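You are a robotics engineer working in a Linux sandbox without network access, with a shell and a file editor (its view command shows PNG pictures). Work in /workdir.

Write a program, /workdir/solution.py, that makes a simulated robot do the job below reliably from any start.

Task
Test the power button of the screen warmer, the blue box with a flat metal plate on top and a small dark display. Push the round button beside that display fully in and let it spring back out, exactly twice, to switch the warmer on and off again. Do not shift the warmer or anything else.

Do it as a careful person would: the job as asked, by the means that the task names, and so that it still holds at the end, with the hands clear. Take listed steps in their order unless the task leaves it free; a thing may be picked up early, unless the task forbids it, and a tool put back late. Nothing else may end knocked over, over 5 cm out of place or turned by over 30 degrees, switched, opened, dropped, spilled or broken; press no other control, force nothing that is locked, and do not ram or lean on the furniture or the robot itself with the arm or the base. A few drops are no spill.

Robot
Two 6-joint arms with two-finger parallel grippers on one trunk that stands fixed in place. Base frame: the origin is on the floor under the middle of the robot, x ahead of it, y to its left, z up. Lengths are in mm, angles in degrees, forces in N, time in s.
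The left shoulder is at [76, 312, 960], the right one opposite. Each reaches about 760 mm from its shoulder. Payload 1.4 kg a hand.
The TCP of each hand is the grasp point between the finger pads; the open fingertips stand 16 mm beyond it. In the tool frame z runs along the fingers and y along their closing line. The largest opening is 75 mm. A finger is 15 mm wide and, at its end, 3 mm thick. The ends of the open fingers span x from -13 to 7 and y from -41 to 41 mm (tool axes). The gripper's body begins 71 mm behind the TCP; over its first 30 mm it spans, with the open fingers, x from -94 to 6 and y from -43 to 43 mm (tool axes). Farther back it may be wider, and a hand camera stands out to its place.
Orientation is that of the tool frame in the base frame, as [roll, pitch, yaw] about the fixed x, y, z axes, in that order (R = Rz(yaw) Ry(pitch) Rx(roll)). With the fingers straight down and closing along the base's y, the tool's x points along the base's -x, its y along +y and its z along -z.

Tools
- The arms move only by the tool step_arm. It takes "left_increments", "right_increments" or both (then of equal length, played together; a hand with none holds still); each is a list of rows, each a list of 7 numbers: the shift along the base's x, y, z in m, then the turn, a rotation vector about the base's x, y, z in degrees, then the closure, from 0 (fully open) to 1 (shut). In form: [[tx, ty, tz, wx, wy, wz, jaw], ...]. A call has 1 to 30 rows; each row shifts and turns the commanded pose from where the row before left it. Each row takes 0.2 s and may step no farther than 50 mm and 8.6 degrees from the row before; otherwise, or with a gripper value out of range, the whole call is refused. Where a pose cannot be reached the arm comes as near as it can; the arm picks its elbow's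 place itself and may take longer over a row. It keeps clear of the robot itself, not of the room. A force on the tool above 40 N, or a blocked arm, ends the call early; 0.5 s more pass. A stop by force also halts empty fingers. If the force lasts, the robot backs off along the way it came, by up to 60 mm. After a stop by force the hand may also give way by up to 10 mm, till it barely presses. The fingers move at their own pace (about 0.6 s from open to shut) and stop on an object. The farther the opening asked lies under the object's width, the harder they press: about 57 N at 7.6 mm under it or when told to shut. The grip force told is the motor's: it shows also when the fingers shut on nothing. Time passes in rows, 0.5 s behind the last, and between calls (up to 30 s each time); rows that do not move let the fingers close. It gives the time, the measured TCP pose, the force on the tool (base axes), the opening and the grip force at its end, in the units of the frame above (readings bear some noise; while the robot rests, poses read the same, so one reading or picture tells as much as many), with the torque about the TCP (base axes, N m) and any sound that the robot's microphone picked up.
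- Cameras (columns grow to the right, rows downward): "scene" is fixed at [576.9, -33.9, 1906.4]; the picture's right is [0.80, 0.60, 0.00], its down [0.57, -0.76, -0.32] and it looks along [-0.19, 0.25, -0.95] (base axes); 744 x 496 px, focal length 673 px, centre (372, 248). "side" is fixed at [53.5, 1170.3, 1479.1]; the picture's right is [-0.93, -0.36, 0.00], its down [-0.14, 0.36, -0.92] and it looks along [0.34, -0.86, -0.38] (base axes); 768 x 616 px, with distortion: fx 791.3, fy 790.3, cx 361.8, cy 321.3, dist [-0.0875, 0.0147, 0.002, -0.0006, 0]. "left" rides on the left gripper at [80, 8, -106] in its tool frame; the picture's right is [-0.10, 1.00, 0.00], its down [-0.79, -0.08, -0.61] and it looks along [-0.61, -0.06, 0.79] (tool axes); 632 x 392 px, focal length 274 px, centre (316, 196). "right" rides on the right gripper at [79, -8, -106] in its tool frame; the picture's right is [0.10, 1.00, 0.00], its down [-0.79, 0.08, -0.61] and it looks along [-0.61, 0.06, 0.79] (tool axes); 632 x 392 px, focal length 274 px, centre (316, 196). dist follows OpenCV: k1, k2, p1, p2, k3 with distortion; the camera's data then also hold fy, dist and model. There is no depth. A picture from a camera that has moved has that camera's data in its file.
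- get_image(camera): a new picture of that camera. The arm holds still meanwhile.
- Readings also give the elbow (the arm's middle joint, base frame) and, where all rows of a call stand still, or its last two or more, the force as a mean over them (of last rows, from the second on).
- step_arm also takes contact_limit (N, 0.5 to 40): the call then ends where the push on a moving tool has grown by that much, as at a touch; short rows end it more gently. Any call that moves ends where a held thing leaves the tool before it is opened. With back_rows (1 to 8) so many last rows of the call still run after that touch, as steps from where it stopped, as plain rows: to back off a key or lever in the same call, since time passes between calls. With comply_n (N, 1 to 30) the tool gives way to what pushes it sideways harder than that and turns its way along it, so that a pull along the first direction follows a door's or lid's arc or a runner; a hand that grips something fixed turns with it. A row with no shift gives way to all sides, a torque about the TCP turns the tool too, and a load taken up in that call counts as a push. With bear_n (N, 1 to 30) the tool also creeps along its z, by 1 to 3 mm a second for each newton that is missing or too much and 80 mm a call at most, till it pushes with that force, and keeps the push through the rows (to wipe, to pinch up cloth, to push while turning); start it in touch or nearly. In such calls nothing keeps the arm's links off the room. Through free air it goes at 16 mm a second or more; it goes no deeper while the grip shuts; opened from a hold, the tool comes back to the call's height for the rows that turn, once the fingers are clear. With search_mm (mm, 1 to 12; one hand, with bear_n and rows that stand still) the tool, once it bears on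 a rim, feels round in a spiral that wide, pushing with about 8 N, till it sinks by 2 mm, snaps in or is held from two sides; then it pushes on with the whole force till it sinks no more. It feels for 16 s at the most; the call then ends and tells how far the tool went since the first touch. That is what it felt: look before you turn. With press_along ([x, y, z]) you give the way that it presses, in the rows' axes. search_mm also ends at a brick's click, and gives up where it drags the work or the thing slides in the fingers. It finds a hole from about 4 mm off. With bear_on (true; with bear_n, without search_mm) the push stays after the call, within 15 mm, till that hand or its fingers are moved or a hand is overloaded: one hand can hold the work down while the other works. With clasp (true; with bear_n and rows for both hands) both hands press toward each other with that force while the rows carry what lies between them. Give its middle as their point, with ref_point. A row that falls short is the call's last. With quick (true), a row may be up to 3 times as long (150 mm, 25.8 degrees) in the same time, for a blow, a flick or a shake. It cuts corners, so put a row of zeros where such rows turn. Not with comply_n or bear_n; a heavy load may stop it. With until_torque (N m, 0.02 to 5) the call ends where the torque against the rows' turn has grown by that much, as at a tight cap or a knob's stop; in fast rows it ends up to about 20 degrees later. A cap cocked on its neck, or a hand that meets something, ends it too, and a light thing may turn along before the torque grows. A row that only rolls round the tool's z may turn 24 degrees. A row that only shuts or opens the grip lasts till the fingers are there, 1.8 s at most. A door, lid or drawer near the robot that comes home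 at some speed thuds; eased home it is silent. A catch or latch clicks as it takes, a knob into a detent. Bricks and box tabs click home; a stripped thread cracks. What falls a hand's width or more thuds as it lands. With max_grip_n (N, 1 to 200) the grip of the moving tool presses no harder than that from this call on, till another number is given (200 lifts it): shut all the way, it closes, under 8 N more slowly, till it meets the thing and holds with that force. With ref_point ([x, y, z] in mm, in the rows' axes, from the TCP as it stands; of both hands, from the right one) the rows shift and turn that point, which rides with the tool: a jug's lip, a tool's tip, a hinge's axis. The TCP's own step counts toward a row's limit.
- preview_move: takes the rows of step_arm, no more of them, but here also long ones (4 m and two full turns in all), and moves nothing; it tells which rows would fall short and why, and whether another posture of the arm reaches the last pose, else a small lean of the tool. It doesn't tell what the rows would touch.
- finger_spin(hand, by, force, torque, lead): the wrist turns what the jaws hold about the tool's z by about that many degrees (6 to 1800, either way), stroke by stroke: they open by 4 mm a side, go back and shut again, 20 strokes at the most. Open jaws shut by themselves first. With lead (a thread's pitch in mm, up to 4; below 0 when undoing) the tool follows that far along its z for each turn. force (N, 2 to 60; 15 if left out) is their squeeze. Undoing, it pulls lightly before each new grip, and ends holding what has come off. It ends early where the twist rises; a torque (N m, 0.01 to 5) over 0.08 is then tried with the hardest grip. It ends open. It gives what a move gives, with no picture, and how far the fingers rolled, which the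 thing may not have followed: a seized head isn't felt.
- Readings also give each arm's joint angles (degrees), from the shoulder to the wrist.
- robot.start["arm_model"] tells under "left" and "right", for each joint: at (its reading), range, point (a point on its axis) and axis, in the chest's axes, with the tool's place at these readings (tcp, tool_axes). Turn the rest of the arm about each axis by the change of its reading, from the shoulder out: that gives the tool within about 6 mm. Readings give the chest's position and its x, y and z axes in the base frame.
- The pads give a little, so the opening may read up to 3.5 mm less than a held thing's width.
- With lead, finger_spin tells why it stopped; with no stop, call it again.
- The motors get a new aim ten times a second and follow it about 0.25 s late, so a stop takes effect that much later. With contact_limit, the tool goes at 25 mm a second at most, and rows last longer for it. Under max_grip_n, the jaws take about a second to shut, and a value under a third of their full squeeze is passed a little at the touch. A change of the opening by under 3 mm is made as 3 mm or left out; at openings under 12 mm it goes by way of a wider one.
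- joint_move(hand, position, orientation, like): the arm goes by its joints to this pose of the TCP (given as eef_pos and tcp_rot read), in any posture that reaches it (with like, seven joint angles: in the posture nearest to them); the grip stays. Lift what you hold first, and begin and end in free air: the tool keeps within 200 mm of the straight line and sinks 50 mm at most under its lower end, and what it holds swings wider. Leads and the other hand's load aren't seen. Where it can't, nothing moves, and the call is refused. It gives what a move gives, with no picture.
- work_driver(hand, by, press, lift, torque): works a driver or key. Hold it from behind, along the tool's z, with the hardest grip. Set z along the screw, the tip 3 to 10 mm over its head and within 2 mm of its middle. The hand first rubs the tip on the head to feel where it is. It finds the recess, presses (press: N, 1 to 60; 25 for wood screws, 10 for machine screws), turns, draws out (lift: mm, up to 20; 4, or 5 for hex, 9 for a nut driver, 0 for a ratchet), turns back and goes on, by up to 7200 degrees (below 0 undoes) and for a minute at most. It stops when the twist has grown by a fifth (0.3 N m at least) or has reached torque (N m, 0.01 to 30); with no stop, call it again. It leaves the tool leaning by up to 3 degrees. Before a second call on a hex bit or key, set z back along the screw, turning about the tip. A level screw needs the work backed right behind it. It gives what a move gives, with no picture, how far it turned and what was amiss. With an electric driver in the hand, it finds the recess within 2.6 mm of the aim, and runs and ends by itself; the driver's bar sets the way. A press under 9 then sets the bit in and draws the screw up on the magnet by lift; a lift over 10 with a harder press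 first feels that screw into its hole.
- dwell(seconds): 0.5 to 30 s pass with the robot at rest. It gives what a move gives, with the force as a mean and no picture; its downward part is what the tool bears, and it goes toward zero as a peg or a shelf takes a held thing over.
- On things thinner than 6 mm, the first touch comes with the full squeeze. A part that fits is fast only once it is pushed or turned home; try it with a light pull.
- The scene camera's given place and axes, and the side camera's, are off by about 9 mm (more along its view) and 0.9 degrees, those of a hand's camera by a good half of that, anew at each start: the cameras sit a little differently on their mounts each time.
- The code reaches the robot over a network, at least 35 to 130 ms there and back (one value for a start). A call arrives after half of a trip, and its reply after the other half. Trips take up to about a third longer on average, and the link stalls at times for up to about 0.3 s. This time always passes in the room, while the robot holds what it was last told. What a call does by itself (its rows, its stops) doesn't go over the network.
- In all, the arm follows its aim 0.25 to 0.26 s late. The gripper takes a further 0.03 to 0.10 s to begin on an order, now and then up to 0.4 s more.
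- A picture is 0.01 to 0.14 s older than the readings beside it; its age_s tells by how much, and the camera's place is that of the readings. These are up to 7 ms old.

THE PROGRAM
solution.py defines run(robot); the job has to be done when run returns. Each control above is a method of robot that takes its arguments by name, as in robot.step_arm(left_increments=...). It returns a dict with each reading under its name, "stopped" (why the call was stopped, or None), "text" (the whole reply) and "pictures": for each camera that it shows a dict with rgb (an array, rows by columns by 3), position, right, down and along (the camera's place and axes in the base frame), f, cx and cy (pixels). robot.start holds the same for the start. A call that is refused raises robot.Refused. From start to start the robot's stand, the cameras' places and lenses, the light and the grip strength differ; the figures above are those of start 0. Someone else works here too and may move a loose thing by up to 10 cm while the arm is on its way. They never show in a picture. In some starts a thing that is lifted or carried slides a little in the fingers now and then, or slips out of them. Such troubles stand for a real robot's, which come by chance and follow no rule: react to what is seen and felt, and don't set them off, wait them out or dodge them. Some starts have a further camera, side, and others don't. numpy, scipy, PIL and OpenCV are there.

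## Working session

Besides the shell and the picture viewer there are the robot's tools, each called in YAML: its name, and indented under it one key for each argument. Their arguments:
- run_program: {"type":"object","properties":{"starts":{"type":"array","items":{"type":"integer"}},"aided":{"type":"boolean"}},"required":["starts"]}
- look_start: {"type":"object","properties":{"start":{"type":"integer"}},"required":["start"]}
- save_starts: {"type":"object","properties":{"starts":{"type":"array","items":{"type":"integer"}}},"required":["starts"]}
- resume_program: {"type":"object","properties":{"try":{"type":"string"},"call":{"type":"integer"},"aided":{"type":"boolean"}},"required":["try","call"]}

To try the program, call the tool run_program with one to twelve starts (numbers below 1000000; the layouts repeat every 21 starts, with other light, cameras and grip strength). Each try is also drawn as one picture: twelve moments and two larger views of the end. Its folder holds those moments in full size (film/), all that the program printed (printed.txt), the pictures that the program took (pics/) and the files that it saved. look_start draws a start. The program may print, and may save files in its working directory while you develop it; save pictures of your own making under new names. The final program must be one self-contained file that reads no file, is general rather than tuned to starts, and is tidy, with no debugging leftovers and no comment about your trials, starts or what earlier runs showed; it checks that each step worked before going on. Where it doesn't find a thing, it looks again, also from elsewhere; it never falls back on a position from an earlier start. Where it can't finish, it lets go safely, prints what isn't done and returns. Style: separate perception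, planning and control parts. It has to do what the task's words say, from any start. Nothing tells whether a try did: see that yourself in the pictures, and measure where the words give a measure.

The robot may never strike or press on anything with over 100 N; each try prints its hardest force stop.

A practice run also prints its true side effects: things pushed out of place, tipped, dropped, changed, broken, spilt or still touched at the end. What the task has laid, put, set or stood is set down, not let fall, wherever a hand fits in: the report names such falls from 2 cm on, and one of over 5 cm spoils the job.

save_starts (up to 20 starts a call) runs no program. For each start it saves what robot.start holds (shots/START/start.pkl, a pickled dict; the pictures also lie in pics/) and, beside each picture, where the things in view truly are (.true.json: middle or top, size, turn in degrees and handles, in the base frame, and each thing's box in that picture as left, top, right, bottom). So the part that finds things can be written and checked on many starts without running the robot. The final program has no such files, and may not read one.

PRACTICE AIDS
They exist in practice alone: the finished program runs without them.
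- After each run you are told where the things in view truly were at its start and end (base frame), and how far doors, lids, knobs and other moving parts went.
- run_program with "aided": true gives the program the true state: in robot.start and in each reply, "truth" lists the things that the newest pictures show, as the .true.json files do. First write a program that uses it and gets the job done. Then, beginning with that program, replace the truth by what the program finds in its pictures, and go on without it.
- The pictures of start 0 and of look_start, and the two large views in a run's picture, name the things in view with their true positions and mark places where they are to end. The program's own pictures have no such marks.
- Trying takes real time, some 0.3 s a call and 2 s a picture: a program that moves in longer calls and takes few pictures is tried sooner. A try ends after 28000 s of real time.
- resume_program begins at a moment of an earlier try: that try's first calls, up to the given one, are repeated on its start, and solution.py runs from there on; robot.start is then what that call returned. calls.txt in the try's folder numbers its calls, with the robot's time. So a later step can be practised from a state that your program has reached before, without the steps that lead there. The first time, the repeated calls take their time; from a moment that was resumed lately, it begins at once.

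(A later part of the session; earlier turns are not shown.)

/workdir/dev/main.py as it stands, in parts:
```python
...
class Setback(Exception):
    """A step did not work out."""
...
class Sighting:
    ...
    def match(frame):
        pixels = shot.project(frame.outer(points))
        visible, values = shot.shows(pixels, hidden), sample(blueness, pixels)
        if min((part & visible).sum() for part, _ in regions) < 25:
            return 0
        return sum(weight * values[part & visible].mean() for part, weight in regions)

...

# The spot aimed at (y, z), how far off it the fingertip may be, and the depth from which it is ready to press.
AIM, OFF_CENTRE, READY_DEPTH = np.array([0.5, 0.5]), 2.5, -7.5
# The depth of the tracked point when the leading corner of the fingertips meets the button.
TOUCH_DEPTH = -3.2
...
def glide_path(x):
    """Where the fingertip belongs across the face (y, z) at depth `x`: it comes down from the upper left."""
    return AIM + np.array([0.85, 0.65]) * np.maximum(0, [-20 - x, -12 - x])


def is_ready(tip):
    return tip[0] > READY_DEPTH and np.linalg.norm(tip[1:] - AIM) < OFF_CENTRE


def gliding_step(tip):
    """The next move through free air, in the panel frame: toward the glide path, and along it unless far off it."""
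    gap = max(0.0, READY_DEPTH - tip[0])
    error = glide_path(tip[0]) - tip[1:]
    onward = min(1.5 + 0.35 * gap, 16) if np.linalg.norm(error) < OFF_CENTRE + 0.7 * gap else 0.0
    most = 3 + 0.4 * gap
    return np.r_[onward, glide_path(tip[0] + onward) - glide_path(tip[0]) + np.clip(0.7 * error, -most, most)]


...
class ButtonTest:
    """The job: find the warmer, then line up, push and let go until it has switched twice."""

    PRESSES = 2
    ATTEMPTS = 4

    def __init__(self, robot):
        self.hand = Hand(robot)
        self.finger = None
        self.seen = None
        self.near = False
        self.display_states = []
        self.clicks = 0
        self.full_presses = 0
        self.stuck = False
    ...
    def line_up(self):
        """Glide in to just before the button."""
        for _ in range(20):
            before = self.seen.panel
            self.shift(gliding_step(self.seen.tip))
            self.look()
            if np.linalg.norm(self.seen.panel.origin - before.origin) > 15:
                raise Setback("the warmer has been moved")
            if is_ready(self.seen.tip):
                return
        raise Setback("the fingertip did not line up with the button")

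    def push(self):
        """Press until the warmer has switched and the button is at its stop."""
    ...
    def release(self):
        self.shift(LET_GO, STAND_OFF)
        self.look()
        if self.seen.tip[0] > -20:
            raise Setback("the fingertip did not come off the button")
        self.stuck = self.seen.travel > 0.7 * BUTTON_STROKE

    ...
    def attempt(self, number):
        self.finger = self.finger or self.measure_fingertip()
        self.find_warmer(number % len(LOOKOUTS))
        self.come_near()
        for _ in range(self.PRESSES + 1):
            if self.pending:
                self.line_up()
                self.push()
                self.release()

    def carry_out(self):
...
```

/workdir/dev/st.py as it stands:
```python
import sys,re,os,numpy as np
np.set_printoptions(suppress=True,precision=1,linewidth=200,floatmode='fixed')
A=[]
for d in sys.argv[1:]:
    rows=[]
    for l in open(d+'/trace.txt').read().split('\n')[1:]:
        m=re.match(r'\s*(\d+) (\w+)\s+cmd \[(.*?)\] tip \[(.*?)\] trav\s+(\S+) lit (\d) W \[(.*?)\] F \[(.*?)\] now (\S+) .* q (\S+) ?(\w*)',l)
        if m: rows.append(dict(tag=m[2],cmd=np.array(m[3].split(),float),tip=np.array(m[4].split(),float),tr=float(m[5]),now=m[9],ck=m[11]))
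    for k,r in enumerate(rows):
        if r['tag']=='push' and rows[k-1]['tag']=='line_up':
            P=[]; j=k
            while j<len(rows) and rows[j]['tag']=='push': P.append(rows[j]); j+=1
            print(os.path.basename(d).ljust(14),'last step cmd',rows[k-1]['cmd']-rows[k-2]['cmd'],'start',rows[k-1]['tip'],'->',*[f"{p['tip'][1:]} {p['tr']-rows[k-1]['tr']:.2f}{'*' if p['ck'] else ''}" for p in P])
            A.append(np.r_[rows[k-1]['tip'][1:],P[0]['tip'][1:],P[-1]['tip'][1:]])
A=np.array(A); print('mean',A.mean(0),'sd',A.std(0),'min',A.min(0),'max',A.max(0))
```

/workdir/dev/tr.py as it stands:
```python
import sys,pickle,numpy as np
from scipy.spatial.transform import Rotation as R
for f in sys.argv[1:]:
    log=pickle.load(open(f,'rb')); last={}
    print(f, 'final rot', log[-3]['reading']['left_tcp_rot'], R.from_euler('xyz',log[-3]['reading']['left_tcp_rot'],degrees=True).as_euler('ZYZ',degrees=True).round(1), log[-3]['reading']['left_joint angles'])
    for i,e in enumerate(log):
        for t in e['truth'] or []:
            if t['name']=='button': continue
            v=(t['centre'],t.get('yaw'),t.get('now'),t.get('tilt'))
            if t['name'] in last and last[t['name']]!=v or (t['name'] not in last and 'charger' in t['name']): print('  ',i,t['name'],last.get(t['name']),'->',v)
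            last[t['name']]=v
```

run_program:
  starts: [1635,317,529,105]
  aided: true

```text
start 1635: the program ran to its end; ended at 99 s after 110 calls; force stops 0; side effects: none; picture: runs/014_start1635/film.png
truly, at the start (base frame, mm): button middle [670.0, 32.0, 928.0], slid to -0.0 (shut 0.0, open 2.0); times key middle [409.0, -121.0, 915.0], slid to -0.0 (shut 0.0, open 2.0); minus key middle [385.0, -121.0, 915.0], slid to -0.0 (shut 0.0, open 2.0); red lead plug middle [352.0, 369.0, 904.0], turned -125.0 degrees; divide key middle [433.0, -121.0, 915.0], slid to -0.0 (shut 0.0, open 2.0); plus key middle [361.0, -121.0, 915.0], slid to -0.0 (shut 0.0, open 2.0); phone battery middle [415.0, 438.0, 902.0], turned -102.0 degrees; 6 key middle [409.0, -97.0, 915.0], slid to -0.0 (shut 0.0, open 2.0); 3 key middle [385.0, -97.0, 915.0], slid to -0.0 (shut 0.0, open 2.0); 9 key middle [433.0, -97.0, 915.0], slid to -0.0 (shut 0.0, open 2.0); pot lid middle [425.0, 355.0, 961.0], turned -90.0 degrees; equals key middle [361.0, -97.0, 915.0], slid to -0.0 (shut 0.0, open 2.0); calculator middle [415.0, -85.0, 907.0], turned -90.0 degrees; yellow pot middle [425.0, 355.0, 931.0], turned -90.0 degrees; 5 key middle [409.0, -73.0, 915.0], slid to -0.0 (shut 0.0, open 2.0); 2 key middle [385.0, -73.0, 915.0], slid to -0.0 (shut 0.0, open 2.0)
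truly, at the end (base frame, mm): button middle [670.0, 32.0, 928.0], slid to -0.0 (shut 0.0, open 2.0); charger pins middle [570.0, 90.0, 922.0], slid to -0.0 (shut 0.0, open 3.0); battery charger middle [530.0, 80.0, 913.0], turned -90.0 degrees; times key middle [409.0, -121.0, 915.0], slid to -0.0 (shut 0.0, open 2.0); minus key middle [385.0, -121.0, 915.0], slid to -0.0 (shut 0.0, open 2.0); divide key middle [433.0, -121.0, 915.0], slid to -0.0 (shut 0.0, open 2.0); plus key middle [361.0, -121.0, 915.0], slid to -0.0 (shut 0.0, open 2.0); cracked screen middle [400.0, 150.0, 902.0], turned -10.0 degrees; 6 key middle [409.0, -97.0, 915.0], slid to -0.0 (shut 0.0, open 2.0); 3 key middle [385.0, -97.0, 915.0], slid to -0.0 (shut 0.0, open 2.0); 9 key middle [433.0, -97.0, 915.0], slid to -0.0 (shut 0.0, open 2.0); equals key middle [361.0, -97.0, 915.0], slid to -0.0 (shut 0.0, open 2.0); calculator middle [415.0, -85.0, 907.0], turned -90.0 degrees; battery charger cord middle [582.0, -58.0, 906.0]; 7 key middle [433.0, -49.0, 915.0], slid to -0.0 (shut 0.0, open 2.0); flex cable tail middle [387.0, 191.0, 906.0], turned to 13.7 degrees (shut 0.0, open 150.0)
truly, parts that move: button slides from 0 (shut) to 2 (open) mm: -0 at the start, -0 to 1 on the way, -0 at the end; times key slides from 0 (shut) to 2 (open) mm: -0 at the start, -0 to -0 on the way, -0 at the end; minus key slides from 0 (shut) to 2 (open) mm: -0 at the start, -0 to -0 on the way, -0 at the end; divide key slides from 0 (shut) to 2 (open) mm: -0 at the start, -0 to -0 on the way, -0 at the end; plus key slides from 0 (shut) to 2 (open) mm: -0 at the start, -0 to -0 on the way, -0 at the end; 6 key slides from 0 (shut) to 2 (open) mm: -0 at the start, -0 to -0 on the way, -0 at the end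; 3 key slides from 0 (shut) to 2 (open) mm: -0 at the start, -0 to -0 on the way, -0 at the end; 9 key slides from 0 (shut) to 2 (open) mm: -0 at the start, -0 to -0 on the way, -0 at the end
Setback: the fingertip did not line up with the button.
Done: the warmer was switched on and off again.

start 317: the program ran to its end; ended at 49 s after 56 calls; force stops 0; side effects: none; picture: runs/014_start317/film.png
truly, at the start (base frame, mm): button middle [670.0, 32.0, 928.0], slid to -0.0 (shut 0.0, open 2.0); times key middle [409.0, -121.0, 915.0], slid to -0.0 (shut 0.0, open 2.0); minus key middle [385.0, -121.0, 915.0], slid to -0.0 (shut 0.0, open 2.0); divide key middle [433.0, -121.0, 915.0], slid to -0.0 (shut 0.0, open 2.0); plus key middle [361.0, -121.0, 915.0], slid to -0.0 (shut 0.0, open 2.0); 6 key middle [409.0, -97.0, 915.0], slid to -0.0 (shut 0.0, open 2.0); 3 key middle [385.0, -97.0, 915.0], slid to -0.0 (shut 0.0, open 2.0); red lead plug middle [352.0, 369.0, 904.0], turned -125.0 degrees; 9 key middle [433.0, -97.0, 915.0], slid to -0.0 (shut 0.0, open 2.0); equals key middle [361.0, -97.0, 915.0], slid to -0.0 (shut 0.0, open 2.0); calculator middle [415.0, -85.0, 907.0], turned -90.0 degrees; phone battery middle [415.0, 438.0, 902.0], turned -102.0 degrees; 5 key middle [409.0, -73.0, 915.0], slid to -0.0 (shut 0.0, open 2.0); 2 key middle [385.0, -73.0, 915.0], slid to -0.0 (shut 0.0, open 2.0); 8 key middle [433.0, -73.0, 915.0], slid to -0.0 (shut 0.0, open 2.0); pot lid middle [425.0, 355.0, 961.0], turned -90.0 degrees
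truly, at the end (base frame, mm): button middle [670.0, 32.0, 928.0], slid to -0.0 (shut 0.0, open 2.0); charger pins middle [570.0, 90.0, 922.0], slid to -0.0 (shut 0.0, open 3.0); battery charger middle [530.0, 80.0, 913.0], turned -90.0 degrees; times key middle [409.0, -121.0, 915.0], slid to -0.0 (shut 0.0, open 2.0); minus key middle [385.0, -121.0, 915.0], slid to -0.0 (shut 0.0, open 2.0); divide key middle [433.0, -121.0, 915.0], slid to -0.0 (shut 0.0, open 2.0); plus key middle [361.0, -121.0, 915.0], slid to -0.0 (shut 0.0, open 2.0); 6 key middle [409.0, -97.0, 915.0], slid to -0.0 (shut 0.0, open 2.0); 3 key middle [385.0, -97.0, 915.0], slid to -0.0 (shut 0.0, open 2.0); 9 key middle [433.0, -97.0, 915.0], slid to -0.0 (shut 0.0, open 2.0); equals key middle [361.0, -97.0, 915.0], slid to -0.0 (shut 0.0, open 2.0); calculator middle [415.0, -85.0, 907.0], turned -90.0 degrees; battery charger cord middle [582.0, -58.0, 906.0]; cracked screen middle [400.0, 150.0, 902.0], turned -10.0 degrees; 5 key middle [409.0, -73.0, 915.0], slid to -0.0 (shut 0.0, open 2.0); 2 key middle [385.0, -73.0, 915.0], slid to -0.0 (shut 0.0, open 2.0)
truly, parts that move: button slides from 0 (shut) to 2 (open) mm: -0 at the start, -0 to 1 on the way, -0 at the end; times key slides from 0 (shut) to 2 (open) mm: -0 at the start, -0 to -0 on the way, -0 at the end; minus key slides from 0 (shut) to 2 (open) mm: -0 at the start, -0 to -0 on the way, -0 at the end; divide key slides from 0 (shut) to 2 (open) mm: -0 at the start, -0 to -0 on the way, -0 at the end; plus key slides from 0 (shut) to 2 (open) mm: -0 at the start, -0 to -0 on the way, -0 at the end; 6 key slides from 0 (shut) to 2 (open) mm: -0 at the start, -0 to -0 on the way, -0 at the end; 3 key slides from 0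 (shut) to 2 (open) mm: -0 at the start, -0 to -0 on the way, -0 at the end; 9 key slides from 0 (shut) to 2 (open) mm: -0 at the start, -0 to -0 on the way, -0 at the end
Done: the warmer was switched on and off again.

start 529: the program ran to its end; ended at 57 s after 64 calls; force stops 0; side effects: none; picture: runs/014_start529/film.png
truly, at the start (base frame, mm): button middle [670.0, -18.0, 928.0], slid to -0.0 (shut 0.0, open 2.0); tweezer arm middle [413.0, 526.0, 904.0], turned to -0.0 degrees (shut 0.0, open 4.0); red lead plug middle [352.0, 319.0, 904.0], turned -125.0 degrees; curved tweezers middle [419.0, 530.0, 905.0], turned 88.0 degrees; phone battery middle [415.0, 388.0, 902.0], turned -102.0 degrees; minus key middle [385.0, -171.0, 915.0], slid to -0.0 (shut 0.0, open 2.0); plus key middle [361.0, -171.0, 915.0], slid to -0.0 (shut 0.0, open 2.0); times key middle [409.0, -171.0, 915.0], slid to -0.0 (shut 0.0, open 2.0); divide key middle [433.0, -171.0, 915.0], slid to -0.0 (shut 0.0, open 2.0); phone screen middle [353.0, 639.0, 902.0], turned -150.0 degrees; flex cable tail middle [389.0, 616.0, 906.0], turned to 13.7 degrees (shut 0.0, open 150.0); pot lid middle [425.0, 305.0, 961.0], turned -90.0 degrees; 3 key middle [385.0, -147.0, 915.0], slid to -0.0 (shut 0.0, open 2.0); equals key middle [361.0, -147.0, 915.0], slid to -0.0 (shut 0.0, open 2.0); 6 key middle [409.0, -147.0, 915.0], slid to -0.0 (shut 0.0, open 2.0); yellow pot middle [425.0, 305.0, 931.0], turned -90.0 degrees
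truly, at the end (base frame, mm): button middle [670.0, -18.0, 928.0], slid to -0.0 (shut 0.0, open 2.0); charger pins middle [570.0, 40.0, 922.0], slid to -0.0 (shut 0.0, open 3.0); battery charger middle [530.0, 30.0, 913.0], turned -90.0 degrees; cracked screen middle [400.0, 100.0, 902.0], turned -10.0 degrees; battery charger cord middle [582.0, -108.0, 906.0]; 7 key middle [433.0, -99.0, 915.0], slid to -0.0 (shut 0.0, open 2.0); minus key middle [385.0, -171.0, 915.0], slid to -0.0 (shut 0.0, open 2.0); plus key middle [361.0, -171.0, 915.0], slid to -0.0 (shut 0.0, open 2.0); times key middle [409.0, -171.0, 915.0], slid to -0.0 (shut 0.0, open 2.0); screen warmer middle [740.0, 50.0, 932.0], turned -90.0 degrees; flex cable tail middle [387.0, 141.0, 906.0], turned to 13.7 degrees (shut 0.0, open 150.0); divide key middle [433.0, -171.0, 915.0], slid to -0.0 (shut 0.0, open 2.0); 4 key middle [409.0, -99.0, 915.0], slid to -0.0 (shut 0.0, open 2.0); needle file middle [632.0, 221.0, 904.0], turned -90.0 degrees; 8 key middle [433.0, -123.0, 915.0], slid to -0.0 (shut 0.0, open 2.0); spare battery middle [420.0, 200.0, 902.0], turned -82.0 degrees
truly, parts that move: button slides from 0 (shut) to 2 (open) mm: -0 at the start, -0 to 1 on the way, -0 at the end; tweezer arm turns from 0 (shut) to 4 (open) degrees: -0 at the start, -0 to -0 on the way, -0 at the end; minus key slides from 0 (shut) to 2 (open) mm: -0 at the start, -0 to -0 on the way, -0 at the end; plus key slides from 0 (shut) to 2 (open) mm: -0 at the start, -0 to -0 on the way, -0 at the end; times key slides from 0 (shut) to 2 (open) mm: -0 at the start, -0 to -0 on the way, -0 at the end; divide key slides from 0 (shut) to 2 (open) mm: -0 at the start, -0 to -0 on the way, -0 at the end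; flex cable tail turns from 0 (shut) to 150 (open) degrees: 13.7 at the start, 13.7 to 13.7 on the way, 13.7 at the end; 3 key slides from 0 (shut) to 2 (open) mm: -0 at the start, -0 to -0 on the way, -0 at the end
Done: the warmer was switched on and off again.

start 105: the program ran to its end; ended at 57 s after 60 calls; force stops 0; side effects: none; picture: runs/014_start105/film.png
truly, at the start (base frame, mm): button middle [670.0, 82.0, 928.0], slid to -0.0 (shut 0.0, open 2.0); red lead plug middle [352.0, 419.0, 904.0], turned -125.0 degrees; pot lid middle [425.0, 405.0, 961.0], turned -90.0 degrees; phone battery middle [415.0, 488.0, 902.0], turned -102.0 degrees; times key middle [409.0, -71.0, 915.0], slid to -0.0 (shut 0.0, open 2.0); minus key middle [385.0, -71.0, 915.0], slid to -0.0 (shut 0.0, open 2.0); divide key middle [433.0, -71.0, 915.0], slid to -0.0 (shut 0.0, open 2.0); plus key middle [361.0, -71.0, 915.0], slid to -0.0 (shut 0.0, open 2.0); yellow pot middle [425.0, 405.0, 931.0], turned -90.0 degrees; 6 key middle [409.0, -47.0, 915.0], slid to -0.0 (shut 0.0, open 2.0); 3 key middle [385.0, -47.0, 915.0], slid to -0.0 (shut 0.0, open 2.0); 9 key middle [433.0, -47.0, 915.0], slid to -0.0 (shut 0.0, open 2.0); equals key middle [361.0, -47.0, 915.0], slid to -0.0 (shut 0.0, open 2.0); calculator middle [415.0, -35.0, 907.0], turned -90.0 degrees; tweezer arm middle [413.0, 626.0, 904.0], turned to -0.0 degrees (shut 0.0, open 4.0); curved tweezers middle [419.0, 630.0, 905.0], turned 88.0 degrees
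truly, at the end (base frame, mm): button middle [670.0, 82.0, 928.0], slid to -0.0 (shut 0.0, open 2.0); charger pins middle [570.0, 140.0, 922.0], slid to -0.0 (shut 0.0, open 3.0); battery charger middle [530.0, 130.0, 913.0], turned -90.0 degrees; battery charger cord middle [582.0, -8.0, 906.0]; times key middle [409.0, -71.0, 915.0], slid to -0.0 (shut 0.0, open 2.0); minus key middle [385.0, -71.0, 915.0], slid to -0.0 (shut 0.0, open 2.0); screen warmer middle [740.0, 150.0, 932.0], turned -90.0 degrees; divide key middle [433.0, -71.0, 915.0], slid to -0.0 (shut 0.0, open 2.0); plus key middle [361.0, -71.0, 915.0], slid to -0.0 (shut 0.0, open 2.0); cracked screen middle [400.0, 200.0, 902.0], turned -10.0 degrees; 7 key middle [433.0, 1.0, 915.0], slid to -0.0 (shut 0.0, open 2.0); needle file middle [632.0, 321.0, 904.0], turned -90.0 degrees; 6 key middle [409.0, -47.0, 915.0], slid to -0.0 (shut 0.0, open 2.0); 3 key middle [385.0, -47.0, 915.0], slid to -0.0 (shut 0.0, open 2.0); 9 key middle [433.0, -47.0, 915.0], slid to -0.0 (shut 0.0, open 2.0); equals key middle [361.0, -47.0, 915.0], slid to -0.0 (shut 0.0, open 2.0)
truly, parts that move: button slides from 0 (shut) to 2 (open) mm: -0 at the start, -0 to 1 on the way, -0 at the end; times key slides from 0 (shut) to 2 (open) mm: -0 at the start, -0 to -0 on the way, -0 at the end; minus key slides from 0 (shut) to 2 (open) mm: -0 at the start, -0 to -0 on the way, -0 at the end; divide key slides from 0 (shut) to 2 (open) mm: -0 at the start, -0 to -0 on the way, -0 at the end; plus key slides from 0 (shut) to 2 (open) mm: -0 at the start, -0 to -0 on the way, -0 at the end; 6 key slides from 0 (shut) to 2 (open) mm: -0 at the start, -0 to -0 on the way, -0 at the end; 3 key slides from 0 (shut) to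 2 (open) mm: -0 at the start, -0 to -0 on the way, -0 at the end; 9 key slides from 0 (shut) to 2 (open) mm: -0 at the start, -0 to -0 on the way, -0 at the end
Done: the warmer was switched on and off again.
```

```bash
cd /workdir && python dev/st.py runs/014_start*; cut -c1-175 runs/014_start1635/trace.txt | sed 's/\[67[01].0, 32.0, 928.0\]//'; for f in runs/014_*/log.pkl; do python dev/tr.py $f | grep -v 'None ->'; done
```

```text
014_start105   last step cmd [2.0 0.5 0.3] start [-6.8 -0.3  1.0] -> [ 0.5 -2.9] 1.03* [ 0.7 -2.5] 1.05
014_start105   last step cmd [ 1.4  0.0 -1.1] start [-6.1  0.5  1.2] -> [-0.3 -3.1] 0.99* [-0.4 -2.8] 0.94
014_start1635  last step cmd [2.5 1.7 0.2] start [-7.5 -0.0  0.1] -> [1.3 2.7] 0.92* [0.9 0.8] 1.06
014_start1635  last step cmd [ 1.7  0.2 -0.1] start [-6.3  0.1 -1.0] -> [0.7 2.6] 0.93* [ 0.9 -0.7] 1.08 [1.5 1.4] 0.96
014_start317   last step cmd [1.7 0.0 0.0] start [-5.8 -0.0  1.8] -> [-1.3 -0.0] 0.94* [-0.7  0.6] 0.91
014_start317   last step cmd [3.5 3.0 1.6] start [-6.9 -0.0  1.6] -> [-1.1 -0.1] 1.21* [-2.2 -2.0] 1.10
014_start529   last step cmd [1.6 0.3 0.1] start [-6.2 -0.0  0.6] -> [-1.2  1.4] 0.77* [-1.8  1.1] 0.98 [-1.3  1.6] 1.00
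014_start529   last step cmd [ 1.6 -0.2  0.4] start [-6.4  0.7  1.3] -> [-0.7  1.9] 0.79* [-1.2  1.3] 0.93
mean [ 0.1  0.8 -0.3  0.3 -0.3 -0.2] sd [0.3 0.9 0.9 2.1 1.2 1.8] min [-0.3 -1.0 -1.3 -3.1 -2.2 -2.8] max [0.7 1.8 1.3 2.7 1.5 1.6]
finger [ -3.1 -13.8 141.1]
 4 find_warmer cmd [ 195.9 -229.7   61.6] tip [-229.1  209.2  132.5] trav -0.56 lit 0 W [696.9  31.1 978.7] F [-2.7, 0.8, -2.8] now -0.0  q 95.1 
 5 come_near   cmd [ 319.9 -349.8   24.9] tip [-79.6  98.9  90.7] trav -0.13 lit 0 W [666.5  20.5 969.7] F [-3.2, 2.9, -1.1] now -0.0  q 100.5 
 6 come_near   cmd [ 341.6 -411.8  -19.6] tip [-58.4  36.1  46.8] trav -0.05 lit 0 W [658.8  21.2 961.3] F [-3.9, 3.2, -0.8] now -0.0  q 91.9 
 7 line_up     cmd [ 360.1 -428.9  -38. ] tip [-40.3  21.5  28.8] trav -0.11 lit 0 W [656.8  21.  958. ] F [-4.5, 2.6, 0.0] now -0.0  q 86.5 
 8 line_up     cmd [ 375.  -443.6  -50.4] tip [-22.3   5.2  20.5] trav -0.03 lit 0 W [654.9  20.4 955. ] F [-5.2, 4.3, -0.2] now -0.0  q 80.5 
 9 line_up     cmd [ 375.8 -446.5  -59. ] tip [-23.3   3.4   8.3] trav -0.10 lit 0 W [654.5  21.6 954.6] F [-4.1, 3.1, 0.0] now -0.0  q 80.3 
10 line_up     cmd [ 383.3 -449.6  -63. ] tip [-13.6  -2.5   7.9] trav -0.06 lit 0 W [653.9  21.8 953.2] F [-4.9, 2.1, -0.2] now -0.0  q 77.4 
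11 line_up     cmd [ 383.5 -448.1  -67.6] tip [-12.9  -3.    7.7] trav  0.00 lit 0 W [654.4  22.8 953. ] F [-0.4, 0.6, 1.0] now -0.0  q 77.3 
12 line_up     cmd [ 383.7 -446.3  -72.6] tip [-14.3  -2.    2. ] trav -0.08 lit 0 W [654.7  23.7 952.9] F [0.2, -0.4, 1.1] now -0.0  q 78.4 
13 line_up     cmd [ 387.6 -444.5  -74.1] tip [-14.1  -1.1  -7.9] trav -0.11 lit 0 W [654.7  26.3 953.3] F [-5.1, 2.5, -0.7] now -0.0  q 78.5 
14 line_up     cmd [ 387.1 -442.7  -68.6] tip [-13.1   0.5  -7.4] trav -0.09 lit 0 W [654.4  25.9 953.8] F [-4.3, 1.8, -2.5] now -0.0  q 78.3 
15 line_up     cmd [ 386.6 -442.   -63.5] tip [-13.1   0.6  -7.4] trav -0.06 lit 0 W [654.6  26.2 954.2] F [-0.5, -0.2, -1.3] now -0.0  q 78.1 
16 line_up     cmd [ 386.2 -441.4  -58.3] tip [-14.3   1.4  -8.2] trav -0.07 lit 0 W [654.7  26.2 955.2] F [1.7, -1.4, -2.2] now -0.0  q 77.9 
17 line_up     cmd [ 385.8 -441.3  -52.5] tip [-15.3   2.4  -5.4] trav -0.10 lit 0 W [655.3  25.7 955. ] F [0.0, -1.7, -1.8] now -0.0  q 77.5 
18 line_up     cmd [ 385.4 -442.   -46.8] tip [-14.7   2.2   2.4] trav -0.09 lit 0 W [656.1  24.5 955.2] F [-0.3, -1.4, -2.6] now -0.0  q 76.5 
19 line_up     cmd [ 389.6 -443.1  -48.2] tip [-9.  -0.4 16.9] trav -0.06 lit 0 W [656.2  23.2 953.8] F [-2.7, 1.0, 0.1] now -0.0  q 74.5 
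20 line_up     cmd [ 389.8 -442.9  -51.8] tip [-9.1 -0.  17. ] trav -0.06 lit 0 W [656.6  23.  953.3] F [-0.8, -0.9, 1.3] now -0.0  q 74.5 
21 line_up     cmd [ 390.1 -443.   -55.5] tip [-8.6 -0.3 16.4] trav -0.03 lit 0 W [656.1  23.3 953.3] F [0.1, 0.0, 1.3] now -0.0  q 74.7 
22 line_up     cmd [ 390.3 -442.8  -58.9] tip [-8.5 -0.1 15.2] trav -0.10 lit 0 W [656.2  23.  953.2] F [-0.6, -0.3, 1.6] now -0.0  q 75.1 
23 line_up     cmd [ 390.5 -442.8  -62.4] tip [-8.  -0.3 11.7] trav -0.07 lit 0 W [655.8  23.3 953. ] F [-1.5, -0.2, 1.2] now -0.0  q 75.4 
24 line_up     cmd [ 390.8 -442.7  -65.6] tip [-7.8  0.2  9.1] trav -0.12 lit 0 W [656.2  23.2 952.7] F [-0.7, -0.9, 1.5] now -0.0  q 75.7 
25 line_up     cmd [ 391.  -442.9  -68.7] tip [-7.4 -0.1  4.5] trav -0.03 lit 0 W [655.5  24.2 953. ] F [0.2, -0.5, 2.5] now -0.0  q 76.1 
26 line_up     cmd [ 391.1 -442.8  -71.5] tip [-7.7  0.2  1.2] trav -0.05 lit 0 W [655.   24.4 952.8] F [-1.1, 0.5, 1.8] now -0.0  q 76.6 
27 find_warmer cmd [ 172.2 -305.9   94.8] tip [-247.7  138.3  160.2] trav -0.39 lit 0 W [697.4  30.1 979.1] F [1.5, -1.1, 0.3] now -0.0  q 65.4 
28 come_near   cmd [ 313.6 -352.2   29.3] tip [-85.7  89.1  99.3] trav  0.04 lit 0 W [666.7  22.1 970.2] F [-1.1, -0.8, 1.6] now -0.0  q 97.0 
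29 come_near   cmd [ 342.  -403.9  -24.5] tip [-58.8  43.8  43.4] trav -0.10 lit 0 W [659.7  21.1 961.6] F [-3.7, 3.9, -0.2] now -0.0  q 92.1 
30 line_up     cmd [ 360.6 -425.8  -39.5] tip [-36.2  23.7  29.6] trav -0.07 lit 0 W [656.9  20.9 957.8] F [-4.6, 3.0, -0.2] now -0.0  q 85.1 
31 line_up     cmd [ 374.3 -443.4  -53.2] tip [-21.4   5.2  18.8] trav  0.02 lit 0 W [654.7  20.5 954.8] F [-5.0, 4.0, -0.7] now -0.0  q 78.6 
32 line_up     cmd [ 375.1 -446.9  -61.4] tip [-22.8   3.    7.8] trav -0.08 lit 0 W [654.2  21.2 954. ] F [-2.1, 2.1, 0.8] now -0.0  q 78.6 
33 line_up     cmd [ 382.4 -449.5  -65.1] tip [-15.4  -1.5   4.3] trav -0.09 lit 0 W [653.9  21.6 953.1] F [-4.4, 3.6, 0.6] now -0.0  q 76.4 
34 line_up     cmd [ 386.8 -448.2  -68.3] tip [-11.8  -3.7   1.3] trav -0.16 lit 0 W [654.7  23.9 952.4] F [-5.5, 3.5, -1.2] now -0.0  q 75.2 
35 line_up     cmd [ 389.7 -445.2  -69. ] tip [-10.5  -1.7   0.2] trav -0.12 lit 0 W [655.2  24.3 952.6] F [-6.2, 3.8, -1.1] now -0.0  q 75.1 
36 line_up     cmd [ 392.2 -443.5  -68.8] tip [-7.5 -0.   0.1] trav -0.11 lit 0 W [655.3  24.4 952.8] F [-6.1, 2.4, -0.8] now -0.0  q 74.6 
37 push        cmd [ 402.7 -439.2  -62. ] tip [-2.4  1.3  2.7] trav  0.81 lit 1 W [656.5  24.3 952.6] F [-8.1, 4.0, -0.6] now 0.9  q 71.1 CLICK
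38 push        cmd [ 405.1 -438.4  -60.8] tip [-2.2  0.9  0.8] trav  0.95 lit 1 W [656.8  24.7 952.6] F [-9.2, 3.9, -1.3] now 1.0  q 70.2 
39 release     cmd [ 342.  -425.1  -35.1] tip [-54.8  23.4  19.1] trav -0.06 lit 1 W [656.9  22.4 959.7] F [5.2, -2.5, 0.8] now -0.0  q 89.1 
40 line_up     cmd [ 358.6 -433.4  -36.5] tip [-37.8  13.4  35.7] trav -0.04 lit 1 W [656.3  19.9 956.6] F [-4.1, 3.0, -0.2] now -0.0  q 83.7 
41 line_up     cmd [ 372.8 -443.9  -55.1] tip [-25.1   5.4  14.8] trav -0.05 lit 1 W [654.6  21.  954.5] F [-5.3, 4.2, -0.3] now -0.0  q 80.0 
42 line_up     cmd [ 381.4 -449.2  -62.9] tip [-17.1   0.4   5.9] trav -0.06 lit 1 W [654.1  21.7 953.5] F [-6.5, 5.8, -0.4] now -0.0  q 77.5 
43 line_up     cmd [ 386.6 -449.3  -67.1] tip [-13.8  -1.7   1.6] trav -0.12 lit 1 W [654.5  23.5 952.6] F [-5.3, 3.8, -0.2] now -0.0  q 76.3 
44 line_up     cmd [ 390.3 -447.7  -68.2] tip [-10.4  -3.    1.6] trav -0.13 lit 1 W [655.1  24.6 952.4] F [-5.8, 3.3, -0.5] now -0.0  q 75.3 
45 line_up     cmd [ 392.7 -445.3  -69.1] tip [-7.8  0.4  0.8] trav -0.08 lit 1 W [655.4  24.3 952.6] F [-5.8, 1.8, -0.7] now -0.0  q 75.0 
46 line_up     cmd [ 394.4 -445.1  -69.2] tip [-6.3  0.1 -1. ] trav -0.07 lit 1 W [655.   24.3 952.5] F [-5.1, 2.7, -1.0] now -0.0  q 74.5 
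47 push        cmd [ 403.7 -441.   -61.9] tip [-2.4  0.7  2.6] trav  0.86 lit 0 W [656.6  24.3 952.5] F [-7.6, 3.6, 0.0] now 1.0  q 71.0 CLICK
48 push        cmd [ 406.  -439.9  -60.6] tip [-2.2  0.9 -0.7] trav  1.01 lit 0 W [656.2  24.7 952.8] F [-8.4, 2.8, -0.4] now 1.0  q 70.2 
49 push        cmd [ 408.3 -438.7  -57.7] tip [-2.4  1.5  1.4] trav  0.89 lit 0 W [657.3  24.6 952.6] F [-8.1, 3.3, -1.3] now 1.0  q 69.5 
50 release     cmd [ 345.2 -425.5  -31.8] tip [-51.1  23.1  22.7] trav -0.05 lit 0 W [657.1  21.9 959.5] F [6.2, -2.9, -0.1] now -0.0  q 87.5 
runs/014_start105/log.pkl final rot [132.5, 9.7, 76.1] [-22.7 131.8  76.9] [23.3, 49.6, 0.0, 65.1, 17.1, 90.5, -76.5]
runs/014_start1635/log.pkl final rot [122.3, 13.1, 78.3] [-19.9 121.4  74.6] [31.3, 44.9, 0.0, 70.2, 6.8, 99.7, -68.5]
runs/014_start317/log.pkl final rot [127.4, 8.8, 74.1] [-22.6 126.9  79. ] [28.9, 50.7, 0.0, 62.2, 14.1, 95.1, -75.2]
runs/014_start529/log.pkl final rot [124.6, 6.9, 66.6] [-28.1 124.3  81.6] [32.9, 53.7, 0.0, 56.0, 14.6, 94.0, -78.9]
```

```bash
cd /workdir && cat > dev/glide.py <<'E'
import sys,re,os,glob,numpy as np
np.set_printoptions(suppress=True,precision=2,linewidth=200,floatmode='fixed')
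G=[]
for f in sorted(sum((glob.glob(g+'/trace.txt') for g in sys.argv[1:]),[])):
    rows=[]
    for l in open(f).read().split('\n')[1:]:
        m=re.match(r'\s*(\d+) (\w+)\s+cmd \[(.*?)\] tip \[(.*?)\]',l)
        if m: rows.append((m[2],np.array(m[3].split(),float),np.array(m[4].split(),float)))
    cur=[]
    for r in rows:
        if r[0]=='line_up': cur.append(r)
        elif cur: G.append((f,cur,r[0])); cur=[]
R=[];lat=0;n=0
for f,g,nxt in G:
    c=np.array([r[1] for r in g]); t=np.array([r[2] for r in g]); dc=np.diff(c,axis=0); res=np.diff(t,axis=0)-dc
    lat+=(dc[:,0]<1).sum(); n+=len(dc)
    for k in range(1,len(dc)):
        if dc[k,0]>1 and dc[k-1,0]>1: R.append(np.r_[t[k,0],res[k-1],res[k],dc[k]])
R=np.array(R); print('glides',len(G),'not pushed',sum(x[2]!='push' for x in G),'steps',n,'sideways-only',lat,'lengths',np.bincount([len(g) for f,g,_ in G]))
print('lowest z',np.sort([min(r[2][2] for r in g) for f,g,_ in G])[:5],'deepest x',np.sort([max(r[2][0] for r in g) for f,g,_ in G])[-5:])
for lo,hi in((-60,-28),(-28,-19),(-19,-13),(-13,-10),(-10,0)):
    r=R[(R[:,0]>lo)&(R[:,0]<=hi)]
    if len(r)>3: print(lo,hi,len(r),'cmd',r[:,7:].mean(0),'res mean',r[:,4:7].mean(0),'sd',r[:,4:7].std(0),'corr prev',np.array([np.corrcoef(r[:,1+i],r[:,4+i])[0,1] for i in range(3)]))
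E
python dev/glide.py 'runs/01[0124]_*'
```

```text
glides 43 not pushed 1 steps 272 sideways-only 16 lengths [ 0  0  0  0  0  1  9 20 12  0  0  0  0  0  0  0  0  0  0  0  1]
lowest z [-8.20 -2.60 -2.20 -1.00 -0.70] deepest x [-5.90 -5.90 -5.80 -5.40 -5.20]
-60 -28 27 cmd [ 9.76 -7.18 -7.26] res mean [ 0.34 -0.58  0.16] sd [1.04 0.73 1.79] corr prev [-0.58  0.25 -0.85]
-28 -19 38 cmd [ 6.85 -1.71 -4.71] res mean [-0.43 -1.80  0.94] sd [1.17 1.32 1.56] corr prev [-0.65 -0.01 -0.67]
-19 -13 72 cmd [ 4.10  1.55 -2.19] res mean [-0.69 -1.51  0.06] sd [1.30 1.73 1.69] corr prev [-0.20  0.02 -0.84]
-13 -10 35 cmd [ 2.62  1.95 -0.23] res mean [-0.03 -0.33  0.26] sd [0.89 1.11 0.91] corr prev [-0.06  0.04 -0.55]
-10 0 37 cmd [ 1.70  0.55 -0.34] res mean [ 0.04 -0.25  0.01] sd [0.40 0.44 0.73] corr prev [-0.07 -0.18 -0.31]
```

```bash
cd /workdir && python - <<'E'
s=open('/workdir/dev/main.py').read()
def rep(a,b):
    global s
    assert s.count(a)==1,a
    s=s.replace(a,b)
rep('''# The spot aimed at (y, z), how far off it the fingertip may be, and the depth from which it is ready to press.
AIM, OFF_CENTRE, READY_DEPTH = np.array([0.5, 0.5]), 2.5, -7.5
''','''# The spot aimed at (y, z), how far off it the fingertip may be, and the depths between which it has to be lined up.
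AIM, OFF_CENTRE = np.array([0.5, 0.5]), 3.0
READY_DEPTH, LAST_DEPTH = -7.5, -5.5
''')
rep('''    """The next move through free air, in the panel frame: toward the glide path, and along it unless far off it."""
    gap = max(0.0, READY_DEPTH - tip[0])
    error = glide_path(tip[0]) - tip[1:]
    onward = min(1.5 + 0.35 * gap, 16) if np.linalg.norm(error) < OFF_CENTRE + 0.7 * gap else 0.0
    most = 3 + 0.4 * gap
    return np.r_[onward, glide_path(tip[0] + onward) - glide_path(tip[0]) + np.clip(0.7 * error, -most, most)]
''','''    """The next move through free air, in the panel frame: along the glide path and toward it.

    It always advances, since the joints' friction would store up a purely sideways move and let it loose later.
    """
    gap = max(0.0, READY_DEPTH - tip[0])
    onward, most = min(1.5 + 0.35 * gap, 16), 3 + 0.4 * gap
    gains = np.array([0.7, min(0.35 + 0.02 * gap, 0.8)])
    correction = np.clip(gains * (glide_path(tip[0]) - tip[1:]), -most, most)
    return np.r_[onward, glide_path(tip[0] + onward) - glide_path(tip[0]) + correction]
''')
rep('''        """Glide in to just before the button."""
        for _ in range(20):
''','''        """Glide in to just before the button. Tells whether the fingertip arrived before its middle."""
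        for _ in range(16):
''')
rep('''            if is_ready(self.seen.tip):
                return
        raise Setback("the fingertip did not line up with the button")
''','''            if is_ready(self.seen.tip) or self.seen.tip[0] > LAST_DEPTH:
                return is_ready(self.seen.tip)
        raise Setback("the fingertip did not get to the button")
''')
rep('''        for _ in range(self.PRESSES + 1):
            if self.pending:
                self.line_up()
                self.push()
                self.release()
''','''        for _ in range(self.GLIDES):
            if self.pending:
                if self.line_up():
                    self.push()
                self.release()
''')
rep('''    ATTEMPTS = 4
''','''    ATTEMPTS = 4
    GLIDES = 5
''')
open('/workdir/dev/main.py','w').write(s)
E
awk 'length>120{print FILENAME": "FNR": "length}' dev/main.py; cat dev/main.py dev/wrap.py > solution.py && python -c "import solution"
```

```text
(no output)
```

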